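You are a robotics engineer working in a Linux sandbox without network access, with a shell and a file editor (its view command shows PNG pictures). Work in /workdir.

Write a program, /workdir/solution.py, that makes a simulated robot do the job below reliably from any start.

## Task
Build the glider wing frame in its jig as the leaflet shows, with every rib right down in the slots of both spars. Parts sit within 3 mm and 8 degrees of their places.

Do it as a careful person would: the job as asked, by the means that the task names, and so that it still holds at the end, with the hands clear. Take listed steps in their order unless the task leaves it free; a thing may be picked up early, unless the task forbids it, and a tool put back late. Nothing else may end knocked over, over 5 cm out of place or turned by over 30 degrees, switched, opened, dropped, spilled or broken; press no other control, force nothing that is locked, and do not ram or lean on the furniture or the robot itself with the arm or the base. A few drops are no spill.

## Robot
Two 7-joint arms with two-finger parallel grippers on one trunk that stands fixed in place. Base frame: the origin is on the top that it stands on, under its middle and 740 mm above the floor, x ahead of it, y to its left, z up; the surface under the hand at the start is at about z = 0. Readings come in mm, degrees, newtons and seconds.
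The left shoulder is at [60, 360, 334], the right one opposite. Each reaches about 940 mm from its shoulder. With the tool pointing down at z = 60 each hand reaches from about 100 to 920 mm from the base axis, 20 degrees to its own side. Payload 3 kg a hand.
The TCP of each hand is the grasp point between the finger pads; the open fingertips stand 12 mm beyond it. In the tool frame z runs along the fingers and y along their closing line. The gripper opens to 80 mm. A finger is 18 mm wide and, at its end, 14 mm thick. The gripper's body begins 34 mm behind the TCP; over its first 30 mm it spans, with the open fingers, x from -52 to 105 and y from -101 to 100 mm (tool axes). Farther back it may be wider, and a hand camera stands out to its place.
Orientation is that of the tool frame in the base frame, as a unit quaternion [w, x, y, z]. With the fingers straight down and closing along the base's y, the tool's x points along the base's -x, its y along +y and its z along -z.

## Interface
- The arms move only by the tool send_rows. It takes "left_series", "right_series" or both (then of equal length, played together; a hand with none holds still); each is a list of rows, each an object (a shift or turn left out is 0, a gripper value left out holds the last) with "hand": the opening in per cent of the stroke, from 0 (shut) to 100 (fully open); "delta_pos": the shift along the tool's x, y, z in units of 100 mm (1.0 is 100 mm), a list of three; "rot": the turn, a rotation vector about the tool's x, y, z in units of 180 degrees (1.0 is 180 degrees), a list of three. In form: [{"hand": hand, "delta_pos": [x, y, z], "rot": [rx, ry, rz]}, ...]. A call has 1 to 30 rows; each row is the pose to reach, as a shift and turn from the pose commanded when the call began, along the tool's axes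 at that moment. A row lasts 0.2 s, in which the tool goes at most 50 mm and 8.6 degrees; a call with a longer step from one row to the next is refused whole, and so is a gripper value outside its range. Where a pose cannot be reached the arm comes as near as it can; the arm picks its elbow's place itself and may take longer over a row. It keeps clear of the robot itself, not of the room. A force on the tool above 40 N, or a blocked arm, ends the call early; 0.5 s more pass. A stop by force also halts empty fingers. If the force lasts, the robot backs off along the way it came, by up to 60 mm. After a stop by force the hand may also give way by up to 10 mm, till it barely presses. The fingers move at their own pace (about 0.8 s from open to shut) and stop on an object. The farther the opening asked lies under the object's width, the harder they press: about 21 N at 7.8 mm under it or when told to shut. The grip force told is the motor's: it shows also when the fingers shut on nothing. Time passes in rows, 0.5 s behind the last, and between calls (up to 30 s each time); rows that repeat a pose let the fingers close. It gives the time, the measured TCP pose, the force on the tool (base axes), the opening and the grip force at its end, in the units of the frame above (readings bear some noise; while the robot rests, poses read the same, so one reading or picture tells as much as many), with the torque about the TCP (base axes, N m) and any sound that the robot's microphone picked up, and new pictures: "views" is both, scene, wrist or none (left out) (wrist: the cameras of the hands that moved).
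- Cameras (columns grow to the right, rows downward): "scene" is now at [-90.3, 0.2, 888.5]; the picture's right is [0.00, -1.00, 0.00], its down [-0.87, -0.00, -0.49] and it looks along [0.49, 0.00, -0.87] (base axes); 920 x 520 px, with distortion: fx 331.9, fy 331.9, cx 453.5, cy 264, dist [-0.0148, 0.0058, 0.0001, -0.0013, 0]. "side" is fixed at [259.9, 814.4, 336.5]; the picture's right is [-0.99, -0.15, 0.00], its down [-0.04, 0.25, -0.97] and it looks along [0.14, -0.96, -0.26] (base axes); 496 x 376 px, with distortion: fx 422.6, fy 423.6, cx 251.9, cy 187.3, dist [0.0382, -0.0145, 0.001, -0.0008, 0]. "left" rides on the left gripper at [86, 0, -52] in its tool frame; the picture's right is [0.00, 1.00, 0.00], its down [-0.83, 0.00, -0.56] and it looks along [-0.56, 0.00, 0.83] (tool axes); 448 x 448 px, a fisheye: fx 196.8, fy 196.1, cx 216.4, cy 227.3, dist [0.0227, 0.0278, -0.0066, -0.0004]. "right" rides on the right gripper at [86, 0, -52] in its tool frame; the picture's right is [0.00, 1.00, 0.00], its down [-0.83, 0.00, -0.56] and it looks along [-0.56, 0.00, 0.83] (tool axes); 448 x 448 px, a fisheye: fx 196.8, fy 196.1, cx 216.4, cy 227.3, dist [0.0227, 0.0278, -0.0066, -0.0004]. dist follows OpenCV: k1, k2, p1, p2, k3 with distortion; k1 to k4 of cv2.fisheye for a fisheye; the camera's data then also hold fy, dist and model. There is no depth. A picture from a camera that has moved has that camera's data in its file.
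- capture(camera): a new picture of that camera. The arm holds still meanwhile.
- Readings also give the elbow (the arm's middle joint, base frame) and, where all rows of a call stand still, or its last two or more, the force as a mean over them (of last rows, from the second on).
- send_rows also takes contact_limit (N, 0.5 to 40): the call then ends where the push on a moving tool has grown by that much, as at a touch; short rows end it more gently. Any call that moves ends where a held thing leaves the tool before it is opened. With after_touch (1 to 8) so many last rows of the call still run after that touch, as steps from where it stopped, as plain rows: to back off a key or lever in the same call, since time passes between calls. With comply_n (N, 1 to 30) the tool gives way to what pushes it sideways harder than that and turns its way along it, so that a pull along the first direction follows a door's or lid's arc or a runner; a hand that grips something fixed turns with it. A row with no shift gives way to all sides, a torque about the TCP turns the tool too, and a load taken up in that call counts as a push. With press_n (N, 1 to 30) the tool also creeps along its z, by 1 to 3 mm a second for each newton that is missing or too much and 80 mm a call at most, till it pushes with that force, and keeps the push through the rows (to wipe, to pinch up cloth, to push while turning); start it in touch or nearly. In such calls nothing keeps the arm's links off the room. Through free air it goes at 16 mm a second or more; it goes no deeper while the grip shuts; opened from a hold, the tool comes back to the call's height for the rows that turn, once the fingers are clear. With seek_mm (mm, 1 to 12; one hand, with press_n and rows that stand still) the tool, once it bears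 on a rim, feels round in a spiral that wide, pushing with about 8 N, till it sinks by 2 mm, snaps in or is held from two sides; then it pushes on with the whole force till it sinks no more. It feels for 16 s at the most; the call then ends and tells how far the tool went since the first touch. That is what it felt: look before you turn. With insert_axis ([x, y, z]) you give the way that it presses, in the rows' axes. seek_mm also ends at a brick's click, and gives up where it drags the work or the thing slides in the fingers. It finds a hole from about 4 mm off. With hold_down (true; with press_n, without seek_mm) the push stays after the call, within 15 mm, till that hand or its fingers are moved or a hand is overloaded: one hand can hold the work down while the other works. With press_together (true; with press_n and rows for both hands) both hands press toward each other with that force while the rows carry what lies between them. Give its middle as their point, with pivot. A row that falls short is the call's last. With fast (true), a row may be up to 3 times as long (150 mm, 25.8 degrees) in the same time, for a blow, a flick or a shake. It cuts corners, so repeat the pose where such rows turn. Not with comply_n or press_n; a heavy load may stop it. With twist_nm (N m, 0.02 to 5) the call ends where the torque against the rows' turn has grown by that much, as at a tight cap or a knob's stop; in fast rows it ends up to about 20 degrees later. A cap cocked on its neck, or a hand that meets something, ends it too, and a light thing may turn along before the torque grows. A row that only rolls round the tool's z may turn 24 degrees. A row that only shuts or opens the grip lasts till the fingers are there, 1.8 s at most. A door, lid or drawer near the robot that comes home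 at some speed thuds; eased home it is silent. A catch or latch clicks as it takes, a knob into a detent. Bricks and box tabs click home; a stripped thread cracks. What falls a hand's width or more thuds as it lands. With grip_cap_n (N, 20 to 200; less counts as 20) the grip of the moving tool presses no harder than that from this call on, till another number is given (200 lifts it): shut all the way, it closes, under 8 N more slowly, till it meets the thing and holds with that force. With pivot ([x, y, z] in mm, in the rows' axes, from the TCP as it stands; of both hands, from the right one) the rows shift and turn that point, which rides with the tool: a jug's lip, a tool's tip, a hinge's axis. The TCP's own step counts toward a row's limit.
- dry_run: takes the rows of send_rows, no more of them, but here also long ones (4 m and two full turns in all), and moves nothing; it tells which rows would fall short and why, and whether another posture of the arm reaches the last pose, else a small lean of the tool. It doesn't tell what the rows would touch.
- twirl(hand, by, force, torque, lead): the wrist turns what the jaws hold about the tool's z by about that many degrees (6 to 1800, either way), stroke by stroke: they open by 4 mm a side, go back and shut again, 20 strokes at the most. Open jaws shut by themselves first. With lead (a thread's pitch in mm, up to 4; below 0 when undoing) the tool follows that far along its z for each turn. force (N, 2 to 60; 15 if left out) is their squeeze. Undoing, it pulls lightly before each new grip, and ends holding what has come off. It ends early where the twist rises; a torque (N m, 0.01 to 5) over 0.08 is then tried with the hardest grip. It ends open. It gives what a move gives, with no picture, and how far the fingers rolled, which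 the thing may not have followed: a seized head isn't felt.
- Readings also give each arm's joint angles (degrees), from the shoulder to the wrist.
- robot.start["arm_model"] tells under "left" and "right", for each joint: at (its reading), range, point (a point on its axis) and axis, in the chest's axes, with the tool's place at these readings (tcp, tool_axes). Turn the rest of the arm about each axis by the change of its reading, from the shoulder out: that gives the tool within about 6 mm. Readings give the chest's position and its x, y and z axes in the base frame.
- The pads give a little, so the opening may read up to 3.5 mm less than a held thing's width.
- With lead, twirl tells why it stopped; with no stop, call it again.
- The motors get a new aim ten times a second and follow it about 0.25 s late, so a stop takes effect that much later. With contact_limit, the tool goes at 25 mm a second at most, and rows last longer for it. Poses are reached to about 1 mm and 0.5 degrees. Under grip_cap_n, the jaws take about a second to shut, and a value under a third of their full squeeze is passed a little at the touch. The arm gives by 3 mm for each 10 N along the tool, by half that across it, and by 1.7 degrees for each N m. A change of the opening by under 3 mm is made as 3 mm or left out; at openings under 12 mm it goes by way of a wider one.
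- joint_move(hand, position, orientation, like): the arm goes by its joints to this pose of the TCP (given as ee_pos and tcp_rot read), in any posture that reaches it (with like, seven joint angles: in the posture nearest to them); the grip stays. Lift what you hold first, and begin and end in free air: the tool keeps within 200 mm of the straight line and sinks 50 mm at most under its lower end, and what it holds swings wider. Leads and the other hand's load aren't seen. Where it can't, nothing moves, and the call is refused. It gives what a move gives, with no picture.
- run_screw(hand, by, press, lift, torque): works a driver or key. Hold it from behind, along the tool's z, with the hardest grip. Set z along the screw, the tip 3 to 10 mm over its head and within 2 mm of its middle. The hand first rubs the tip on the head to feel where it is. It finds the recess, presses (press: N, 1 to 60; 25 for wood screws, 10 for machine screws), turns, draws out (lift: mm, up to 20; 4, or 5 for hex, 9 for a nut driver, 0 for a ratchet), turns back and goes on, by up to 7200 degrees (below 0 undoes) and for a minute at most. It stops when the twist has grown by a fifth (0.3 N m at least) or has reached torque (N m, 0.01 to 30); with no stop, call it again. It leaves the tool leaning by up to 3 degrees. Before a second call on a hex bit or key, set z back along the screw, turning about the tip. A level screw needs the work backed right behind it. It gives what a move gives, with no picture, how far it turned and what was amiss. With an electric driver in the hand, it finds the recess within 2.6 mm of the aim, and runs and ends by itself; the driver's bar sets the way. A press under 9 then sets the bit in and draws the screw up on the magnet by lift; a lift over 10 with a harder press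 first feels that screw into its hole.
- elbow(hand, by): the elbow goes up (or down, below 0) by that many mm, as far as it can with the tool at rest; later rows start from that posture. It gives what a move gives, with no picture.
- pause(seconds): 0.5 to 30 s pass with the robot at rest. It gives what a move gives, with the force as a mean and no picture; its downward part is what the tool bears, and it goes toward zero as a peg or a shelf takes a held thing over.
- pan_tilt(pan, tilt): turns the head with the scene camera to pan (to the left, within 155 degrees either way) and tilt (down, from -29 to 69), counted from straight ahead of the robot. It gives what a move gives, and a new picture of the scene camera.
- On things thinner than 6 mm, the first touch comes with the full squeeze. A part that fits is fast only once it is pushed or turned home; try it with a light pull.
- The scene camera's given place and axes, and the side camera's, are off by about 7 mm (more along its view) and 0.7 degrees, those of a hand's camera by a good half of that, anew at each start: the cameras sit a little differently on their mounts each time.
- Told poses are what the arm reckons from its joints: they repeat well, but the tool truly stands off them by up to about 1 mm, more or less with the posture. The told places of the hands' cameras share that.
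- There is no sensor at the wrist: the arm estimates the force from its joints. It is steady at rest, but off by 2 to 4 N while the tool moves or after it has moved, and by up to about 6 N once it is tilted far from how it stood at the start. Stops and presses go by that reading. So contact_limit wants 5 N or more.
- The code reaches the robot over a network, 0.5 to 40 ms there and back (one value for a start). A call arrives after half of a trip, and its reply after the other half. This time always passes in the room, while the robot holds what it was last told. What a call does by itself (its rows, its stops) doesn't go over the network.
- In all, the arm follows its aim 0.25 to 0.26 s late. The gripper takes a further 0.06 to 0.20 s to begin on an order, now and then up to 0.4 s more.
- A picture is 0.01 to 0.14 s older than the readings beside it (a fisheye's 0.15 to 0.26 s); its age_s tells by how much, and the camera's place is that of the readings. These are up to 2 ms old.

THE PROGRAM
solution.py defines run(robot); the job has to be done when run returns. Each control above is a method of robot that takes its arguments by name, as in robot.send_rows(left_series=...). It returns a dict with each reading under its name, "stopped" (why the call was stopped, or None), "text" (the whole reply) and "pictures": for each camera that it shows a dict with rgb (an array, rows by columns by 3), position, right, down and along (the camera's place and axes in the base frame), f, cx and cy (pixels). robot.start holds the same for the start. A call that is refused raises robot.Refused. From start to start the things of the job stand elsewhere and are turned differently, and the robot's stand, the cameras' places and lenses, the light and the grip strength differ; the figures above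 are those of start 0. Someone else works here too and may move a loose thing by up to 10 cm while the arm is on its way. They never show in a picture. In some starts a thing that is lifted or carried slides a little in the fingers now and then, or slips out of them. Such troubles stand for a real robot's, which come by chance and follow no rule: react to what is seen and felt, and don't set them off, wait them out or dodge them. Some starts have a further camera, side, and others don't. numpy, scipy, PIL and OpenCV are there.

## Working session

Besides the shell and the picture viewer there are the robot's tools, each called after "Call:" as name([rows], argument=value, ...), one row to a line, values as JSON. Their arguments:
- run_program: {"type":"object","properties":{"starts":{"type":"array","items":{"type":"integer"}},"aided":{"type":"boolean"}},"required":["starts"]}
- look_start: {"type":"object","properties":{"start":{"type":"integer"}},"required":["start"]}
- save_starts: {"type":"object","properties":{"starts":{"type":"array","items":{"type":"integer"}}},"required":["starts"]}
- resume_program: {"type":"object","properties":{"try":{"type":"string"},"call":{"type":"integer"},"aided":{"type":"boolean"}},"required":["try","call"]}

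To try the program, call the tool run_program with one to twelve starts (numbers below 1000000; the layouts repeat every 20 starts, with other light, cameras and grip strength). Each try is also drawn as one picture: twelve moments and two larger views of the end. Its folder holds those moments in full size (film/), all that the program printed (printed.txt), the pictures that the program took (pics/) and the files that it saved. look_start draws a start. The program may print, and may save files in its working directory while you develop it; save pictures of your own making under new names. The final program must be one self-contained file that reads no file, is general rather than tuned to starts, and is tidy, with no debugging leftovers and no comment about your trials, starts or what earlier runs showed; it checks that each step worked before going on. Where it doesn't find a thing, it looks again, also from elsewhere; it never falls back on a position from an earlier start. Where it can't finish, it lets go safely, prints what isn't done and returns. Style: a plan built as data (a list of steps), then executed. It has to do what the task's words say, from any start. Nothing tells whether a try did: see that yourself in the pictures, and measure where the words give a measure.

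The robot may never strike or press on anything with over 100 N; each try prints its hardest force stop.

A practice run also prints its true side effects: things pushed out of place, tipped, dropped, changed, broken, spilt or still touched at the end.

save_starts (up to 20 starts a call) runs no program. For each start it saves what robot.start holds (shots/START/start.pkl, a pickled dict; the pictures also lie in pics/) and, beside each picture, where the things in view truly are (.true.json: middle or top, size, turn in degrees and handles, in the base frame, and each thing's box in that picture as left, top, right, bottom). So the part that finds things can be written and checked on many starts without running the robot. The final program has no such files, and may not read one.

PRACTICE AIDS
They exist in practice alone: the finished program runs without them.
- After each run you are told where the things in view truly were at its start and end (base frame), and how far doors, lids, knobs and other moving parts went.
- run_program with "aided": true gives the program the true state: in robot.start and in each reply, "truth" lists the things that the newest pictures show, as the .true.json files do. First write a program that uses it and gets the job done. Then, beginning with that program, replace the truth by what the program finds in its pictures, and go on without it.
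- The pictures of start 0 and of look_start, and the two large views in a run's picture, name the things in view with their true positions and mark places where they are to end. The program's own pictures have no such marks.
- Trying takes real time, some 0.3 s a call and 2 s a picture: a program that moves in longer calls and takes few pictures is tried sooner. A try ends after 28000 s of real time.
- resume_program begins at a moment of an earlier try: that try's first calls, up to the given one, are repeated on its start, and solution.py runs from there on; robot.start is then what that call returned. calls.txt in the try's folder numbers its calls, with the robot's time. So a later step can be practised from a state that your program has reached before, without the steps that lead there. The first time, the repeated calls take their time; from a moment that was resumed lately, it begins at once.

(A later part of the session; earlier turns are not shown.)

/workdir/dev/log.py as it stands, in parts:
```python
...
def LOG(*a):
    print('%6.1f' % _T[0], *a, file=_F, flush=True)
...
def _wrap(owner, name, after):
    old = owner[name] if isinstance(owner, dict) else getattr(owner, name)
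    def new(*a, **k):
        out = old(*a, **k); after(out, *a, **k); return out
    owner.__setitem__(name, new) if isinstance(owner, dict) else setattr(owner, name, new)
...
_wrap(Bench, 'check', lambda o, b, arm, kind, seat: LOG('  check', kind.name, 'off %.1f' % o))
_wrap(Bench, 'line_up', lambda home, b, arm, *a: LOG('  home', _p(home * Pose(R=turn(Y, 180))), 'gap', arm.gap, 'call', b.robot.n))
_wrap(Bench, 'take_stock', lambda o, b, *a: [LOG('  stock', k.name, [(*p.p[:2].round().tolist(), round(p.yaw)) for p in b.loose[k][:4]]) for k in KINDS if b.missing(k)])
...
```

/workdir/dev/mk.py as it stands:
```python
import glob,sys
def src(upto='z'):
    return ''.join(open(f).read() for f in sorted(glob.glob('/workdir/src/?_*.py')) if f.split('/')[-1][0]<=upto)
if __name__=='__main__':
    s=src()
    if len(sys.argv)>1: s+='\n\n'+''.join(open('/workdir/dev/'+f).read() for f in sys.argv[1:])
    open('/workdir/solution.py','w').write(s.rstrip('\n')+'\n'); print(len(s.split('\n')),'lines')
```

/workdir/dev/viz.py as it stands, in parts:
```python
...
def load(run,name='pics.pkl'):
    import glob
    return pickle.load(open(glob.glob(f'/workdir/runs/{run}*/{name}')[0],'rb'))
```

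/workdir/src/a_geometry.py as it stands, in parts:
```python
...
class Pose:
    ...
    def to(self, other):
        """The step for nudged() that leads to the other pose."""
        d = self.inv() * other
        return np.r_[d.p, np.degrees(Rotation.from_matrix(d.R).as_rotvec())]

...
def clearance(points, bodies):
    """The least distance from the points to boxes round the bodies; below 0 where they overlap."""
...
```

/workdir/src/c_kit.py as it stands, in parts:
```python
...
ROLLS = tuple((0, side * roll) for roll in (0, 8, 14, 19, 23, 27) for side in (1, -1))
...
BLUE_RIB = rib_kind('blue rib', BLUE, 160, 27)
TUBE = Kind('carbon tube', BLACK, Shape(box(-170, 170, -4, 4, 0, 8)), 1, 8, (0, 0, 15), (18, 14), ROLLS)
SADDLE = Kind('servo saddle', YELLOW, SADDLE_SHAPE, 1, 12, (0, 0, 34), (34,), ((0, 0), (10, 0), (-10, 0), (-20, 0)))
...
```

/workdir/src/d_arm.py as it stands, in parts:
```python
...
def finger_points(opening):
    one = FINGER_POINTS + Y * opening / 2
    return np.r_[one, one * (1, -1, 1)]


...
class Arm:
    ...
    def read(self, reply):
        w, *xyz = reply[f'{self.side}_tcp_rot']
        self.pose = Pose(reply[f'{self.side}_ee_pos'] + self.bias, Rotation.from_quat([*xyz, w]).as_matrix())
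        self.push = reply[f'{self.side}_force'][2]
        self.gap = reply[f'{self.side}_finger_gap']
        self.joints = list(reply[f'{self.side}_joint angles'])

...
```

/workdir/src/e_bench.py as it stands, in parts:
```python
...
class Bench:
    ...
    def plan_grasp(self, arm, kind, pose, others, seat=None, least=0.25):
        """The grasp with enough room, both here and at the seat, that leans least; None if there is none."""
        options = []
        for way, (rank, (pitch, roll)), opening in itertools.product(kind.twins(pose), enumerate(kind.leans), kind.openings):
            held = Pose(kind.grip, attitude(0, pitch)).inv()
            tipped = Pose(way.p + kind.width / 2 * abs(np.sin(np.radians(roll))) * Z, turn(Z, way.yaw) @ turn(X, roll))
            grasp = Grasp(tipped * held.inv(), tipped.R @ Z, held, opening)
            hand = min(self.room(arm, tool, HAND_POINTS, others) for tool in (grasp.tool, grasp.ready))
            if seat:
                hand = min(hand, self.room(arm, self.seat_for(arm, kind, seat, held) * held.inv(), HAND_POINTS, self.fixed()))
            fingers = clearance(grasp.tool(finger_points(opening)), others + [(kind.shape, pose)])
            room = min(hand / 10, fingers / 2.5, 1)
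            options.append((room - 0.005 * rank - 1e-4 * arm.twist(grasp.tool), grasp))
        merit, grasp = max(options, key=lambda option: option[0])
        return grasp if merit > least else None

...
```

View /workdir/z.png

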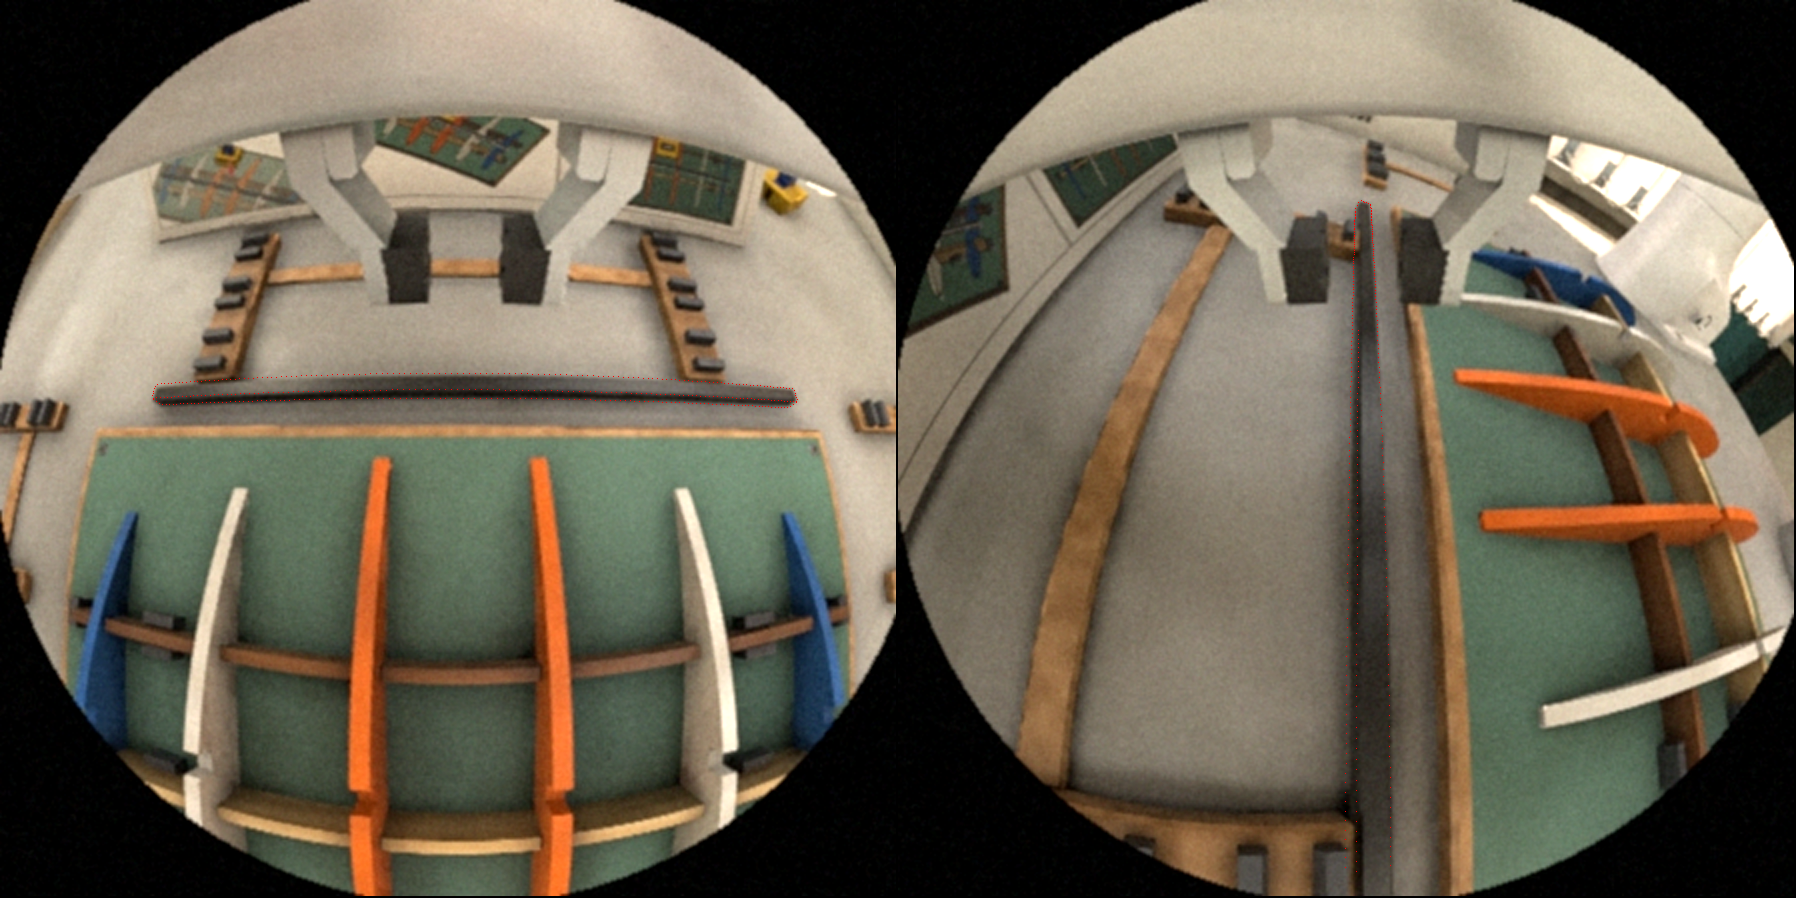

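```bash
cd /workdir && python - <<'E'
import json,glob
for s in range(20):
    f=f'/workdir/shots/{s}/pics/000_scene.true.json'
    D=json.load(open(f)); D=D if isinstance(D,list) else D['things']
    print(s,[(t['name'][:9],t['centre'],t['yaw'],t['tilt']) for t in D if t['name'] in('carbon tube','main spar','rear spar','servo saddle')])
E
grep -n "carbon tube\|grasp" runs/036_start12/log.txt | tail -30 | cut -c1-200
```

```text
0 [('main spar', [521.0, -55.0, 20.0], -90.0, 0), ('rear spar', [485.0, -55.0, 17.0], -90.0, 0), ('carbon tu', [449.0, -55.0, 14.0], -90.0, 0), ('servo sad', [614.0, -390.0, 20.0], -166.0, 0)]
1 [('main spar', [521.0, -55.0, 20.0], -90.0, 0), ('rear spar', [485.0, -55.0, 17.0], -90.0, 0), ('carbon tu', [430.0, -68.0, 4.0], -90.0, 0), ('servo sad', [642.0, -339.0, 20.0], 123.0, 0)]
2 [('main spar', [521.0, -105.0, 20.0], -90.0, 0), ('rear spar', [485.0, -105.0, 17.0], -90.0, 0), ('carbon tu', [449.0, -105.0, 14.0], -90.0, 0), ('servo sad', [582.0, -460.0, 20.0], -132.0, 0)]
3 [('main spar', [521.0, -55.0, 20.0], -90.0, 0), ('rear spar', [485.0, -55.0, 17.0], -90.0, 0), ('carbon tu', [449.0, -55.0, 14.0], -90.0, 0), ('servo sad', [651.0, -336.0, 20.0], 78.0, 0)]
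4 [('main spar', [521.0, -55.0, 20.0], -90.0, 0), ('rear spar', [485.0, -55.0, 17.0], -90.0, 0), ('carbon tu', [449.0, -55.0, 14.0], -90.0, 0), ('servo sad', [674.0, -320.0, 20.0], 94.0, 0)]
5 [('main spar', [521.0, -55.0, 20.0], -90.0, 0), ('rear spar', [485.0, -55.0, 17.0], -90.0, 0), ('carbon tu', [449.0, -55.0, 14.0], -90.0, 0), ('servo sad', [674.0, -343.0, 20.0], -62.0, 0)]
6 [('main spar', [521.0, -55.0, 20.0], -90.0, 0), ('rear spar', [485.0, -55.0, 17.0], -90.0, 0), ('carbon tu', [449.0, -55.0, 14.0], -90.0, 0), ('servo sad', [548.0, -368.0, 20.0], 46.0, 0)]
7 [('main spar', [521.0, -55.0, 20.0], -90.0, 0), ('rear spar', [485.0, -55.0, 17.0], -90.0, 0), ('carbon tu', [449.0, -55.0, 14.0], -90.0, 0), ('servo sad', [548.0, -330.0, 20.0], 124.0, 0)]
8 [('main spar', [521.0, -105.0, 20.0], -90.0, 0), ('rear spar', [485.0, -105.0, 17.0], -90.0, 0), ('carbon tu', [449.0, -105.0, 14.0], -90.0, 0), ('servo sad', [624.0, -374.0, 20.0], -41.0, 0)]
9 [('main spar', [521.0, -55.0, 20.0], -90.0, 0), ('rear spar', [485.0, -55.0, 17.0], -90.0, 0), ('carbon tu', [449.0, -55.0, 14.0], -90.0, 0), ('servo sad', [610.0, -389.0, 20.0], -179.0, 0)]
10 [('main spar', [521.0, -55.0, 20.0], -90.0, 0), ('rear spar', [485.0, -55.0, 17.0], -90.0, 0), ('carbon tu', [449.0, -55.0, 14.0], -90.0, 0), ('servo sad', [674.0, -317.0, 20.0], 159.0, 0)]
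11 [('main spar', [521.0, -55.0, 20.0], -90.0, 0), ('rear spar', [485.0, -55.0, 17.0], -90.0, 0), ('carbon tu', [441.0, -55.0, 14.0], -94.0, 0), ('servo sad', [626.0, -336.0, 20.0], -71.0, 0)]
12 [('main spar', [521.0, -55.0, 20.0], -90.0, 0), ('rear spar', [485.0, -55.0, 17.0], -90.0, 0), ('carbon tu', [432.0, -42.0, 10.0], -91.0, 2), ('servo sad', [617.0, -383.0, 20.0], 124.0, 0)]
13 [('main spar', [521.0, -55.0, 20.0], -90.0, 0), ('rear spar', [485.0, -55.0, 17.0], -90.0, 0), ('carbon tu', [449.0, -55.0, 14.0], -90.0, 0), ('servo sad', [632.0, -327.0, 20.0], 85.0, 0)]
14 [('main spar', [521.0, -105.0, 20.0], -90.0, 0), ('rear spar', [485.0, -105.0, 17.0], -90.0, 0), ('carbon tu', [449.0, -105.0, 14.0], -90.0, 0), ('servo sad', [611.0, -416.0, 20.0], -13.0, 0)]
15 [('main spar', [521.0, -55.0, 20.0], -90.0, 0), ('rear spar', [485.0, -55.0, 17.0], -90.0, 0), ('carbon tu', [449.0, -55.0, 14.0], -90.0, 0), ('servo sad', [640.0, -330.0, 20.0], 147.0, 0)]
16 [('main spar', [521.0, -55.0, 20.0], -90.0, 0), ('rear spar', [485.0, -55.0, 17.0], -90.0, 0), ('carbon tu', [449.0, -55.0, 14.0], -90.0, 0), ('servo sad', [446.0, -261.0, 20.0], 1.0, 0)]
17 [('main spar', [521.0, -55.0, 20.0], -90.0, 0), ('rear spar', [485.0, -55.0, 17.0], -90.0, 0), ('carbon tu', [449.0, -55.0, 14.0], -90.0, 0), ('servo sad', [569.0, -339.0, 20.0], -18.0, 0)]
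18 [('main spar', [521.0, -55.0, 20.0], -90.0, 0), ('rear spar', [485.0, -55.0, 17.0], -90.0, 0), ('carbon tu', [449.0, -55.0, 14.0], -90.0, 0), ('servo sad', [538.0, -351.0, 20.0], -55.0, 0)]
19 [('main spar', [521.0, -55.0, 20.0], -90.0, 0), ('rear spar', [485.0, -55.0, 17.0], -90.0, 0), ('carbon tu', [449.0, -55.0, 14.0], -90.0, 0), ('servo sad', [625.0, -228.0, 20.0], 13.0, 0)]
60: 136.7     grasp ('[336.8 245.6  38. ][ 0. 14. -0.]', 20)
62: 143.3     grasp ('[336.8 245.3  38. ][ 0.  14.  -0.1]', 20)
80: 209.8     grasp ('[ 335.7 -399.7   37.9][ 0.  14.   0.4]', 20)
82: 215.9     grasp ('[ 335.7 -399.2   37.9][ 0.  14.   0.4]', 20)
99: 284.3     grasp ('[335.9 199.9  37.8][-0.  14.  -0.2]', 20)
101: 290.3     grasp ('[335.9 200.   37.8][ 0.  14.  -0.2]', 20)
118: 358.0     grasp ('[ 335.9 -309.6   37.7][ 0.  14.   0.4]', 20)
120: 363.9     grasp ('[ 335.9 -309.6   37.7][ 0.  14.   0.3]', 20)
137: 432.4     grasp ('[336.  289.6  38. ][ 0.  14.  -0.1]', 20)
139: 438.5     grasp ('[336. 290.  38.][-0.  14.  -0.2]', 20)
156: 508.9     grasp ('[ 335.8 -355.5   38.1][-0.  14.   0.3]', 20)
158: 513.3     grasp ('[ 335.8 -354.6   38. ][-0.  14.   0.3]', 20)
280: 838.3 STEP carbon tube into the notches call 648 cpu 33
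281: 844.9     refine carbon tube v [38] [433.  -33.7   5.9][-0.  0. 88.] step [-0.01  0.07  0.16 -0.01  0.    0.05] share 0.85
282: 844.9     refine carbon tube v [38] [433.  -33.6   5.9][-0.  0. 88.] step [-0.29  0.08  0.41 -0.01  0.01  0.02] share 0.86
283: 844.9     refine carbon tube v [38] [435.4   0.9   3.7][-0. -0. 88.] step [-0.1   0.18  0.07 -0.   -0.   -0.05] share 0.65
284: 844.9     grasp ('[433.  -33.6  20.9][  0.  -0. -92.]', 14)
285: 850.3     refine carbon tube v [39] [432.8 -33.6   5.9][-0.  0. 89.] step [-0.   -0.03  0.    0.   -0.    0.53] share 0.70
286: 850.3     grasp ('[432.8 -33.6  20.9][  0.  -0. -91.]', 14)
287: 858.0   took carbon tube gap 7.0 slip [ 0.05  0.    0.29  0.   -0.08  0.  ] call 658
288: 863.0     refine carbon tube v [40] [276.9 -55.4  49.6][ -0.2  -0.1 -90.2] step [ 0.    0.11 -0.   -0.02 -0.04 -0.09] share 0.45
289: 863.0     refine carbon tube v [40] [276.8 -55.4  52.8][ -0.2   4.1 -90.1] step [ 0.   -0.    0.01  0.   -0.07  0.04] share 0.50
293: 878.6     refine carbon tube v [41] [277.4 -63.9  27.9][ 0.1 -0.  89.9] step [-0.07 -0.5  -0.1   0.08 -0.    0.01] share 0.75
294: 878.6   check carbon tube off -8.8
295: 894.0     refine carbon tube v [42] [277.2 -53.6  28. ][ 0.   0.  89.9] step [ 0.31 -0.28 -0.01  0.03  0.01  0.07] share 0.67
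296: 894.0   check carbon tube off 1.6
297: 908.7     refine carbon tube v [43] [277.1 -55.9  27.8][ 0.  -0.  89.9] step [ 0.44 -0.17 -0.16  0.04 -0.02  0.04] share 0.79
298: 908.7   check carbon tube off -0.8
306: 915.5     grasp ('[ 616.7 -383.    34.5][  0.   -0.  -55.8]', 34)
308: 924.8     grasp ('[ 617.3 -382.6   34.5][  0.   -0.  -55.9]', 34)
```

```bash
cd /workdir && python - <<'E'
s=open('src/e_bench.py').read()
def rep(a,b):
    global s
    assert s.count(a)==1,(s.count(a),a)
    s=s.replace(a,b)
rep("""            fingers = clearance(grasp.tool(finger_points(opening)), others + [(kind.shape, pose)])
""","""            tips = grasp.tool(finger_points(opening))
            fingers = min(clearance(tips, others + [(kind.shape, pose)]), tips[:, 2].min())
""")
open('src/e_bench.py','w').write(s)
s=open('src/c_kit.py').read()
rep("(0, 0, 15), (18, 14), ROLLS)","(0, 0, 15), (18, 14, 12), ROLLS)")
open('src/c_kit.py','w').write(s)
s=open('dev/log.py').read()
rep("_wrap(Bench, 'line_up',","_wrap(Bench, 'level', lambda o, b, arm, seat: LOG('  level', arm.source.held.to(arm.held)))\n_wrap(Bench, 'line_up',")
open('dev/log.py','w').write(s)
E
python dev/mk.py log.py && python -c "import solution" && cp -r src /tmp/src_bak3
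```

```text
1345 lines
```

Call:
run_program(starts=[1,19], aided=true)

```text
start 1: the program ran to its end; ended at 935 s after 686 calls; force stops 3, the hardest at 40 N; side effects: none; picture: runs/038_start1/film.png
truly, at the start (base frame, mm): main spar middle [521.0, -55.0, 20.0], turned -90.0 degrees; rear spar middle [485.0, -55.0, 17.0], turned -90.0 degrees; wing rib middle [367.0, 290.0, 22.0], turned -90.0 degrees; wing rib middle [375.0, 245.0, 24.0], turned -90.0 degrees; wing rib middle [371.0, 200.0, 23.0], turned -90.0 degrees; wing rib middle [371.0, -310.0, 23.0], turned -90.0 degrees; wing rib middle [367.0, -355.0, 22.0], turned -90.0 degrees; wing rib middle [375.0, -400.0, 24.0], turned -90.0 degrees; carbon tube middle [430.0, -68.0, 4.0], turned -90.0 degrees; servo saddle middle [642.0, -339.0, 20.0], turned 123.0 degrees; leaflet middle [650.0, -47.0, 133.0], turned -91.0 degrees; balsa carton middle [500.0, 420.0, 30.0], turned 0.0 degrees; film carton middle [500.0, -530.0, 30.0], turned 180.0 degrees
truly, at the end (base frame, mm): main spar middle [255.0, -55.0, 19.0], turned -90.0 degrees; rear spar middle [317.0, -55.0, 16.0], turned -90.0 degrees; wing rib middle [287.0, -205.0, 23.0], turned -90.0 degrees; wing rib middle [295.0, -85.0, 25.0], turned -90.0 degrees; wing rib middle [291.0, -145.0, 24.0], turned -90.0 degrees; wing rib middle [291.0, 35.0, 24.0], turned -90.0 degrees; wing rib middle [287.0, 95.0, 23.0], turned -90.0 degrees; wing rib middle [295.0, -25.0, 25.0], turned -90.0 degrees; carbon tube middle [430.0, -68.0, 4.0], turned -90.0 degrees; servo saddle middle [642.0, -339.0, 20.0], turned 123.0 degrees; balsa carton middle [500.0, 420.0, 30.0], turned 0.0 degrees; film carton middle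 [500.0, -530.0, 30.0], turned 180.0 degrees; leaflet middle [650.0, -47.0, 133.0], turned -91.0 degrees; clip-in motor middle [525.0, 666.0, 35.0], turned -90.0 degrees
carbon tube into the notches: the left hand did not arrive (stopped in row 5 (left hand): the force on the tool changed by as much as was asked; the commanded pose now lies on the row's line, as far along as the tool got)
carbon tube into the notches: the left hand did not arrive (stopped in row 5 (left hand): the force on the tool changed by as much as was asked; the commanded pose now lies on the row's line, as far along as the tool got)
carbon tube into the notches: the left hand did not arrive (stopped in row 5 (left hand): the force on the tool changed by as much as was asked; the commanded pose now lies on the row's line, as far along as the tool got)
carbon tube into the notches: the left hand did not arrive (stopped in row 5 (left hand): the force on the tool changed by as much as was asked; the commanded pose now lies on the row's line, as far along as the tool got)
Not done: carbon tube into the notches; servo saddle astride the rear spar; hands clear

start 19: the program ran to its end; ended at 757 s after 577 calls; force stops 1, the hardest at 43 N; side effects: none; picture: runs/038_start19/film.png
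truly, at the start (base frame, mm): main spar middle [521.0, -55.0, 20.0], turned -90.0 degrees; rear spar middle [485.0, -55.0, 17.0], turned -90.0 degrees; wing rib middle [367.0, 290.0, 22.0], turned -90.0 degrees; wing rib middle [375.0, 245.0, 24.0], turned -90.0 degrees; wing rib middle [371.0, 200.0, 23.0], turned -90.0 degrees; wing rib middle [371.0, -310.0, 23.0], turned -90.0 degrees; wing rib middle [367.0, -355.0, 22.0], turned -90.0 degrees; wing rib middle [375.0, -400.0, 24.0], turned -90.0 degrees; carbon tube middle [449.0, -55.0, 14.0], turned -90.0 degrees; servo saddle middle [625.0, -228.0, 20.0], turned 13.0 degrees; leaflet middle [647.0, 44.0, 133.0], turned -90.0 degrees; balsa carton middle [500.0, 420.0, 30.0], turned 0.0 degrees; film carton middle [500.0, -530.0, 30.0], turned -180.0 degrees
truly, at the end (base frame, mm): main spar middle [255.0, -56.0, 19.0], turned -90.0 degrees; rear spar middle [317.0, -55.0, 16.0], turned -90.0 degrees; wing rib middle [367.0, 290.0, 22.0], turned -90.0 degrees; wing rib middle [295.0, -85.0, 25.0], turned -90.0 degrees; wing rib middle [292.0, -146.0, 30.0], turned -90.0 degrees; wing rib middle [371.0, -310.0, 23.0], turned -90.0 degrees; wing rib middle [367.0, -355.0, 22.0], turned -90.0 degrees; wing rib middle [295.0, -25.0, 25.0], turned -90.0 degrees; carbon tube middle [449.0, -55.0, 14.0], turned -90.0 degrees; servo saddle middle [625.0, -228.0, 20.0], turned 13.0 degrees; film carton middle [500.0, -530.0, 30.0], turned -180.0 degrees; balsa carton middle [500.0, 420.0, 30.0], turned 0.0 degrees; leaflet middle [647.0, 44.0, 133.0], turned -90.0 degrees; clip-in motor middle [524.0, 666.0, 35.0], turned -90.0 degrees
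right white rib into both spars: the white rib stands 9.1 mm high at the main spar and 6.2 mm at the rear one
right white rib into both spars: the white rib stands 9.0 mm high at the main spar and 6.5 mm at the rear one
right white rib into both spars: the white rib stands 9.6 mm high at the main spar and 6.2 mm at the rear one
right white rib into both spars: the white rib stands 8.9 mm high at the main spar and 4.1 mm at the rear one
Not done: right white rib into both spars; left white rib into both spars; right blue rib into both spars; left blue rib into both spars; every rib right down; carbon tube into the notches; servo saddle astride the rear spar; hands clear
```

```bash
cd /workdir; awk '/STEP right orange/{p=1} p' runs/038_start19/log.txt | cut -c1-260 | head -120
```

```text
 131.2 STEP right orange rib into both spars call 77 cpu 14
 138.3     refine orange rib v [18] [336.3 244.9   8. ][-0.1  0.  -0.7] step [ 0.06 -0.14  0.05 -0.1   0.04 -0.04] share 0.88
 138.3     refine orange rib v [18] [409.5 246.    8.5][ -0.   -0.  175.3] step [-0.34  0.09  0.05 -0.02 -0.   -0.15] share 0.37
 138.3     refine orange rib v [18] [336.3 244.9   8. ][-0.1  0.  -0.7] step [ 0.12 -0.07  0.17 -0.09  0.04 -0.05] share 0.88
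 138.3     refine orange rib v [18] [405.4 246.8   1.8][ -0.    0.  176.9] step [ 0.69 -0.28 -0.58 -0.01  0.   -0.25] share 0.34
 138.3     refine orange rib v [18] [412.8 240.2   3.5][  0.   -0.  169.5] step [ 0.19  0.32 -0.43  0.02 -0.01 -0.62] share 0.49
 138.3     refine orange rib v [18] [334.9 251.2  -2.8][-0.  -0.  -3.2] step [-0.35 -0.13 -0.15 -0.02 -0.01  0.12] share 0.41
 138.3     grasp ('[339.8 244.8  38. ][ 0.  14.  -0.7]', 20)
 144.8     refine orange rib v [19] [336.3 244.5   8.1][-0.2  0.  -0.7] step [ 0.02  0.07  0.   -0.05  0.    0.05] share 0.89
 144.8     grasp ('[339.8 244.5  38.1][ 0.  14.  -0.7]', 20)
 152.1   took orange rib gap 5.6 slip [0.29 0.   0.14 0.   0.1  0.  ] call 87
 164.1     press 269,-97 -> 0.1 | 10.8/-0 7.9/1 5.0/0 2.5/0 0.2/3 0.1/8 0.2/11 1.1/-0 | xy [ 0.83 -0.49]
 165.2   level [ 0.3  -0.    0.05 -0.    0.1  -0.  ]
 167.6     refine orange rib v [20] [253.6 -85.   36.5][-0.  -6.  -0.7] step [ 0.03  0.16  0.02 -0.03 -0.   -0.26] share 0.91
 167.6     refine frame v [20] [254.6 -55.1   9.1][ 0.   0.  -0.6] step [ 0.2  -0.55  0.09 -0.   -0.    0.06] share 0.72
 167.6   home [255.1 -85.3  39.3][ 0.   7.9 -0.3] gap 5.6 call 100
 176.1     press 255,-85 -> 6.1 | 18.6/-0 16.4/3 14.6/7 12.4/8 9.6/7 9.2/14 6.1/8 5.6/-1 | xy [ 0.91 -0.33]
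 188.5     press 318,-80 -> 3.1 | 11.6/-1 8.5/-1 6.2/-0 3.5/1 3.1/5 4.5/-1 | xy [-0.43 -0.07]
 200.5     press 251,-79 -> 0.6 | 6.2/1 3.7/1 1.2/4 1.1/12 0.9/20 0.6/21 1.8/1 | xy [ 0.87 -0.68]
 211.6     press 318,-80 -> 0.3 | 3.0/-1 2.0/5 1.1/9 0.4/15 0.3/20 2.1/1 | xy [ 0.27 -0.37]
 213.4 STEP left orange rib into both spars call 140 cpu 17
 221.2     refine orange rib v [21] [ 333.3 -398.9    8.1][ 0.1 -0.  -0.9] step [ 0.38  0.81  1.07  0.08 -0.04  0.07] share 0.90
 221.2     refine orange rib v [21] [ 407.  -398.5    8. ][   0.    -0.  -178.2] step [ 0.02 -0.36  0.32  0.   -0.01  0.43] share 0.34
 221.2     refine orange rib v [21] [ 333.3 -398.9    8.1][ 0.1 -0.  -0.9] step [ 0.4   0.69  0.93  0.08 -0.04  0.07] share 0.90
 221.2     refine orange rib v [21] [ 413.4 -398.7   -2.5][  -0.     0.  -177.7] step [-0.26 -0.69 -0.2  -0.    0.    0.45] share 0.34
 221.2     refine orange rib v [21] [ 333.3 -398.9    8.2][ 0.1 -0.  -0.9] step [-0.12  0.52  0.5   0.08 -0.04 -0.09] share 0.89
 221.2     refine orange rib v [21] [ 425.2 -401.2    7.5][ -0.   0. 179.] step [ 0.01  0.2  -0.11 -0.02  0.01 -0.03] share 0.29
 221.2     grasp ('[ 336.8 -399.    38.1][-0.  14.  -0.9]', 20)
 227.9     refine orange rib v [22] [ 333.2 -400.5    8.1][-0.2 -0.  -0.9] step [-0.03 -0.07 -0.01 -0.31 -0.    0.02] share 0.92
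 227.9     grasp ('[ 336.7 -400.5   38.1][ 0.  14.  -0.9]', 20)
 235.2   took orange rib gap 5.7 slip [-0.09  0.    0.22  0.   -0.14  0.  ] call 151
 248.5     press 270,-13 -> -0.1 | 10.7/1 8.5/1 5.5/0 2.6/1 0.1/1 -0.1/10 0.0/1 | xy [0.81 0.29]
 249.4   level [-0.1   0.    0.28  0.   -0.14 -0.  ]
 251.8     refine orange rib v [23] [256.4 -24.6  37. ][ 0.3 -6.  -1.3] step [-0.27 -0.08 -0.05  0.15  0.01 -0.49] share 0.88
 251.8     refine frame v [23] [254.3 -55.7   9.1][ 0.   0.  -0.8] step [-0.05 -1.13  0.14  0.   -0.   -0.19] share 0.82
 251.8   home [253.3 -25.5  38.9][-0.2  8.1 -0.4] gap 5.7 call 163
 260.4     press 253,-25 -> 4.5 | 19.1/0 17.5/4 15.4/6 12.9/8 10.0/8 8.5/11 4.5/6 4.7/0 | xy [0.05 0.26]
 270.8    !! moved main spar [255.0, -55.0, 19.0] -90.0 -> [256.0, -55.0, 19.0] -90.0 6
 272.8     press 319,-20 -> 2.9 | 12.2/0 9.8/-0 6.5/-0 3.8/0 2.9/2 5.1/-0 | xy [0.1  0.11]
 284.8     press 252,-19 -> 0.9 | 6.6/0 3.7/3 3.3/8 1.4/11 1.3/20 0.9/23 2.6/-0 | xy [0.39 0.59]
 295.8     press 319,-20 -> 0.8 | 2.7/0 0.9/4 0.8/11 0.8/19 0.8/22 2.8/0 | xy [0.5  0.71]
 297.6 STEP right white rib into both spars call 203 cpu 21
 304.6     refine white rib v [24] [336.1 200.4   8.1][ 0.1 -0.  -0.6] step [ 0.34 -0.59  0.8   0.07 -0.01 -0.06] share 0.80
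 304.6     refine white rib v [24] [402.7 200.4   8.5][  0.   -0.  174.6] step [ 0.09 -0.09  0.21  0.01 -0.    0.03] share 0.36
 304.6     refine white rib v [24] [336.2 200.4   8.2][ 0.1 -0.  -0.6] step [ 0.27 -0.3   0.38  0.09 -0.01 -0.07] share 0.82
 304.6     refine white rib v [24] [395.9 207.3  -1.3][ -0.   0. 179.] step [ 0.36  0.03 -0.2  -0.    0.    0.25] share 0.35
 304.6     refine white rib v [24] [399.  198.3   2.1][ -0.    0.  170.3] step [ 0.21  0.03 -0.18 -0.04  0.   -0.11] share 0.39
 304.6     refine white rib v [24] [348.  206.3  -2.1][ 0.  -0.  -1.9] step [ 1.02 -0.39  0.58  0.02 -0.01  0.62] share 0.52
 304.6     grasp ('[339.7 200.4  38.2][ 0.  14.  -0.6]', 20)
 310.9     refine white rib v [25] [336.1 199.9   8.2][ 0.  -0.  -0.7] step [-0.01 -0.06 -0.   -0.04  0.   -0.03] share 0.90
 310.9     grasp ('[339.6 199.9  38.2][-0.  14.  -0.7]', 20)
 317.7   took white rib gap 5.6 slip [0.21 0.   0.31 0.   0.22 0.  ] call 213
 330.0     press 268,-157 -> 0.0 | 11.6/0 8.5/-0 5.9/-0 2.9/0 0.3/0 0.0/8 0.2/9 1.0/-1 | xy [ 0.57 -0.4 ]
 331.1   level [ 0.22 -0.    0.26 -0.    0.22 -0.  ]
 333.5     refine white rib v [26] [ 252.4 -144.9   36.9][-0.  -6.  -0.9] step [-0.24  0.19 -0.03 -0.02  0.   -0.25] share 0.89
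 333.5     refine frame v [26] [255.9 -55.6   9.1][ 0.   0.  -0.5] step [ 1.55 -1.07  0.12 -0.   -0.    0.09] share 0.76
 333.5   home [ 256.2 -145.8   39.2][-0.   7.8 -0.3] gap 5.6 call 226
 342.1     press 256,-146 -> 11.2 | 19.2/0 17.0/2 16.0/8 14.2/8 12.0/13 11.8/17 11.2/18 11.3/2 | xy [ 0.1  -0.67]
 347.3     press 255,-146 -> 9.5 | 11.1/6 11.0/12 9.6/15 9.5/19 9.7/2 | xy [ 1.2  -0.89]
 351.7     press 258,-146 -> 9.4 | 9.5/8 9.4/16 9.4/18 9.7/1 | xy [-0.6  -0.66]
 357.0     press 256,-144 -> 9.4 | 9.6/3 9.5/9 9.4/17 9.4/20 9.7/0 | xy [ 0.38 -1.67]
 361.4     press 256,-147 -> 9.6 | 9.7/8 9.7/14 9.6/18 9.9/0 | xy [0.51 0.13]
 365.9     press 253,-146 -> 9.5 | 10.0/5 9.6/11 9.5/18 9.8/2 | xy [ 2.4 -0.7]
 371.4     press 259,-146 -> 9.5 | 9.6/8 9.5/16 9.5/17 9.5/20 9.8/-0 | xy [-2.   -0.74]
 373.4    !! moved main spar [255.0, -55.0, 19.0] -90.0 -> [254.0, -55.0, 19.0] -90.0 6
 376.9     press 252,-146 -> 9.4 | 10.0/5 9.7/11 9.4/18 9.4/21 9.8/0 | xy [ 3.4  -0.62]
 380.8    !! moved main spar [254.0, -55.0, 19.0] -90.0 -> [255.0, -55.0, 19.0] -90.0 0
 382.4     press 261,-146 -> 9.3 | 9.5/8 9.3/14 9.3/17 9.3/19 9.6/-1 | xy [-2.9  -0.92]
 383.7    !! moved main spar [255.0, -55.0, 19.0] -90.0 -> [254.0, -55.0, 20.0] -90.0 6
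 383.7    !! moved wing rib [296.0, -25.0, 26.0] -90.0 -> [294.0, -25.0, 28.0] -90.0 3
 386.4    !! moved wing rib [294.0, -25.0, 28.0] -90.0 -> [295.0, -25.0, 25.0] -90.0 1
 388.1     press 250,-146 -> 9.4 | 10.3/3 9.9/7 9.4/15 9.4/18 9.8/-1 | xy [ 4.9  -0.64]
 391.2    !! moved main spar [254.0, -55.0, 20.0] -90.0 -> [255.0, -55.0, 19.0] -90.0 0
 393.7     press 262,-146 -> 9.1 | 9.4/7 9.3/14 9.3/16 9.1/20 9.4/-2 | xy [-3.1  -0.71]
 407.4     press 318,-140 -> 7.3 | 12.9/-1 9.5/-0 8.1/2 7.8/9 7.6/16 7.3/21 8.7/-1 | xy [ 0.41 -0.77]
 416.7     press 251,-139 -> 9.0 | 9.7/5 9.5/13 9.1/18 9.0/22 10.2/-3 | xy [ 0.4  -0.79]
 426.0     press 318,-140 -> 7.7 | 8.2/4 8.0/11 7.8/19 7.7/21 9.2/1 | xy [ 0.01 -0.07]
 437.5     press 251,-139 -> 9.2 | 10.0/4 9.7/11 9.5/18 9.3/26 9.3/28 9.2/30 10.6/1 | xy [ 0.2  -0.49]
 449.6     press 318,-140 -> 6.3 | 8.6/-2 7.5/3 6.6/8 6.5/16 6.4/24 6.3/29 7.1/-1 | xy [ 0.21 -0.17]
 461.4     press 251,-139 -> 9.1 | 10.2/2 9.9/8 9.7/16 9.3/23 9.2/31 9.1/32 10.4/-1 | xy [ 0.5  -0.99]
 473.6     press 318,-140 -> 6.2 | 6.8/0 6.7/8 6.6/16 6.4/22 6.3/30 6.2/32 7.4/-1 | xy [ 0.31 -0.47]
 475.4 TROUBLE the white rib stands 9.1 mm high at the main spar and 6.2 mm at the rear one
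 479.7   stock white rib [(328.0, -308.0, -2), (-30.0, -277.0, 13), (775.0, 298.0, 81), (694.0, -416.0, -74)]
 479.7   stock blue rib [(325.0, -350.0, -3), (334.0, 286.0, 2)]
 479.7   stock carbon tube [(445.0, -56.0, -90), (505.0, 346.0, 0), (22.0, 28.0, -2), (430.0, -257.0, 82)]
 479.7   stock servo saddle [(610.0, -233.0, 3), (754.0, -242.0, 75), (763.0, -359.0, -29), (484.0, -173.0, 39)]
 479.7 STEP right white rib into both spars call 363 cpu 26
 496.5     press 318,-140 -> 6.7 | 12.5/-1 9.2/-0 7.1/2 6.9/10 6.7/17 6.7/21 8.7/-2 | xy [-0.09 -0.77]
 506.1     press 251,-139 -> 9.4 | 9.9/5 9.6/13 9.6/20 9.4/22 10.3/-1 | xy [ 0.1  -0.49]
 516.8     press 318,-140 -> 6.2 | 6.7/2 6.5/8 6.4/14 6.3/19 6.2/22 7.2/0 | xy [ 0.71 -0.27]
 527.2     press 251,-139 -> 9.2 | 10.1/4 9.8/11 9.7/16 9.3/24 9.2/29 10.2/0 | xy [ 0.2  -0.59]
 539.3     press 318,-140 -> 6.4 | 7.0/2 6.7/10 6.6/17 6.6/23 6.5/28 6.4/33 8.5/-0 | xy [-0.09 -0.37]
 551.3     press 251,-139 -> 9.0 | 10.1/3 9.9/11 9.7/18 9.6/23 9.4/31 9.0/32 10.8/0 | xy [ 0.1  -0.69]
 563.5     press 318,-140 -> 6.5 | 7.1/2 7.0/9 6.8/17 6.7/25 6.5/32 6.5/34 8.6/-0 | xy [-0.39 -0.47]
 565.3 TROUBLE the white rib stands 9.0 mm high at the main spar and 6.5 mm at the rear one
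 572.3   stock white rib [(338.0, -304.0, -6), (350.0, 321.0, -5), (-26.0, -279.0, 15), (784.0, -443.0, -33)]
 572.3   stock blue rib [(336.0, -353.0, -3), (340.0, 292.0, -2)]
 572.3   stock carbon tube [(448.0, -59.0, -90), (490.0, 346.0, -2), (334.0, -425.0, 88), (7.0, 31.0, -21)]
 572.3   stock servo saddle [(619.0, -233.0, 30), (763.0, 337.0, -87), (754.0, -452.0, 78), (766.0, -221.0, 3)]
 572.3 STEP right white rib into both spars call 435 cpu 31
 592.4     press 318,-140 -> 6.7 | 12.3/-0 9.0/-2 7.1/1 6.9/9 6.8/16 6.7/19 6.7/24 7.7/-0 | xy [-0.19 -0.67]
 600.6     press 251,-139 -> 9.5 | 10.2/4 9.9/12 9.5/20 10.8/-4 | xy [-0.1  -0.29]
 611.2     press 318,-140 -> 6.8 | 7.2/1 7.0/9 6.9/17 6.8/20 6.8/22 7.9/-1 | xy [0.01 0.13]
 621.9     press 251,-139 -> 9.5 | 10.4/3 10.1/10 9.9/15 9.6/23 9.5/28 10.9/-1 | xy [ 0.2  -0.29]
 633.9     press 318,-140 -> 6.4 | 7.2/-0 6.9/7 6.8/15 6.6/22 6.4/27 6.4/29 8.5/-1 | xy [ 0.41 -0.57]
 647.4    ## call 491 stopped in row 4 (left hand): the force on the tool passed its limit at 43 N (the readings are from after the stop); the commanded pose is now the measured one []
 648.1     press 251,-139 -> 9.6 | 10.1/0 9.9/6 9.7/14 9.7/22 9.6/29 9.6/32 9.9/3 10.8/-1 | xy [ 0.2  -0.49]
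 660.2     press 318,-140 -> 6.2 | 6.9/1 6.7/9 6.5/16 6.4/21 6.3/29 6.2/34 7.0/-0 | xy [ 0.31 -0.97]
 662.0 TROUBLE the white rib stands 9.6 mm high at the main spar and 6.2 mm at the rear one
 668.2   stock white rib [(328.0, -308.0, -2), (-27.0, -274.0, 13), (361.0, 319.0, -2), (320.0, -274.0, -6)]
 668.2   stock blue rib [(336.0, -353.0, -3), (346.0, 292.0, -2), (247.0, -335.0, -15)]
 668.2   stock carbon tube [(448.0, -56.0, -90), (478.0, 346.0, -4), (334.0, -425.0, 88), (349.0, -452.0, -84)]
 668.2   stock servo saddle [(619.0, -233.0, 30), (754.0, -455.0, 78), (754.0, -356.0, -78), (505.0, 43.0, 53)]
 668.2 STEP right white rib into both spars call 508 cpu 36
 686.5     press 318,-140 -> 6.6 | 12.7/2 9.4/1 7.0/3 6.8/11 6.7/16 6.6/21 8.4/-0 | xy [ 0.21 -0.37]
 695.8     press 251,-139 -> 9.2 | 9.9/4 9.6/12 9.2/19 9.2/22 10.1/-5 | xy [ 0.4  -0.49]
 705.1     press 318,-140 -> 6.7 | 7.2/2 7.0/9 6.8/16 6.7/21 8.4/0 | xy [-0.29 -0.37]
 715.5     press 251,-139 -> 9.1 | 10.0/3 9.7/11 9.5/18 9.3/23 9.1/28 10.2/-0 | xy [ 0.   -0.79]
 727.5     press 318,-140 -> 6.5 | 7.0/1 6.8/8 6.7/16 6.5/24 6.5/26 6.5/29 7.8/-1 | xy [-0.49 -0.57]
 739.2     press 251,-139 -> 8.9 | 10.2/2 9.9/10 9.8/16 9.4/23 9.1/30 8.9/32 10.7/-0 | xy [-0.1  -0.49]
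```

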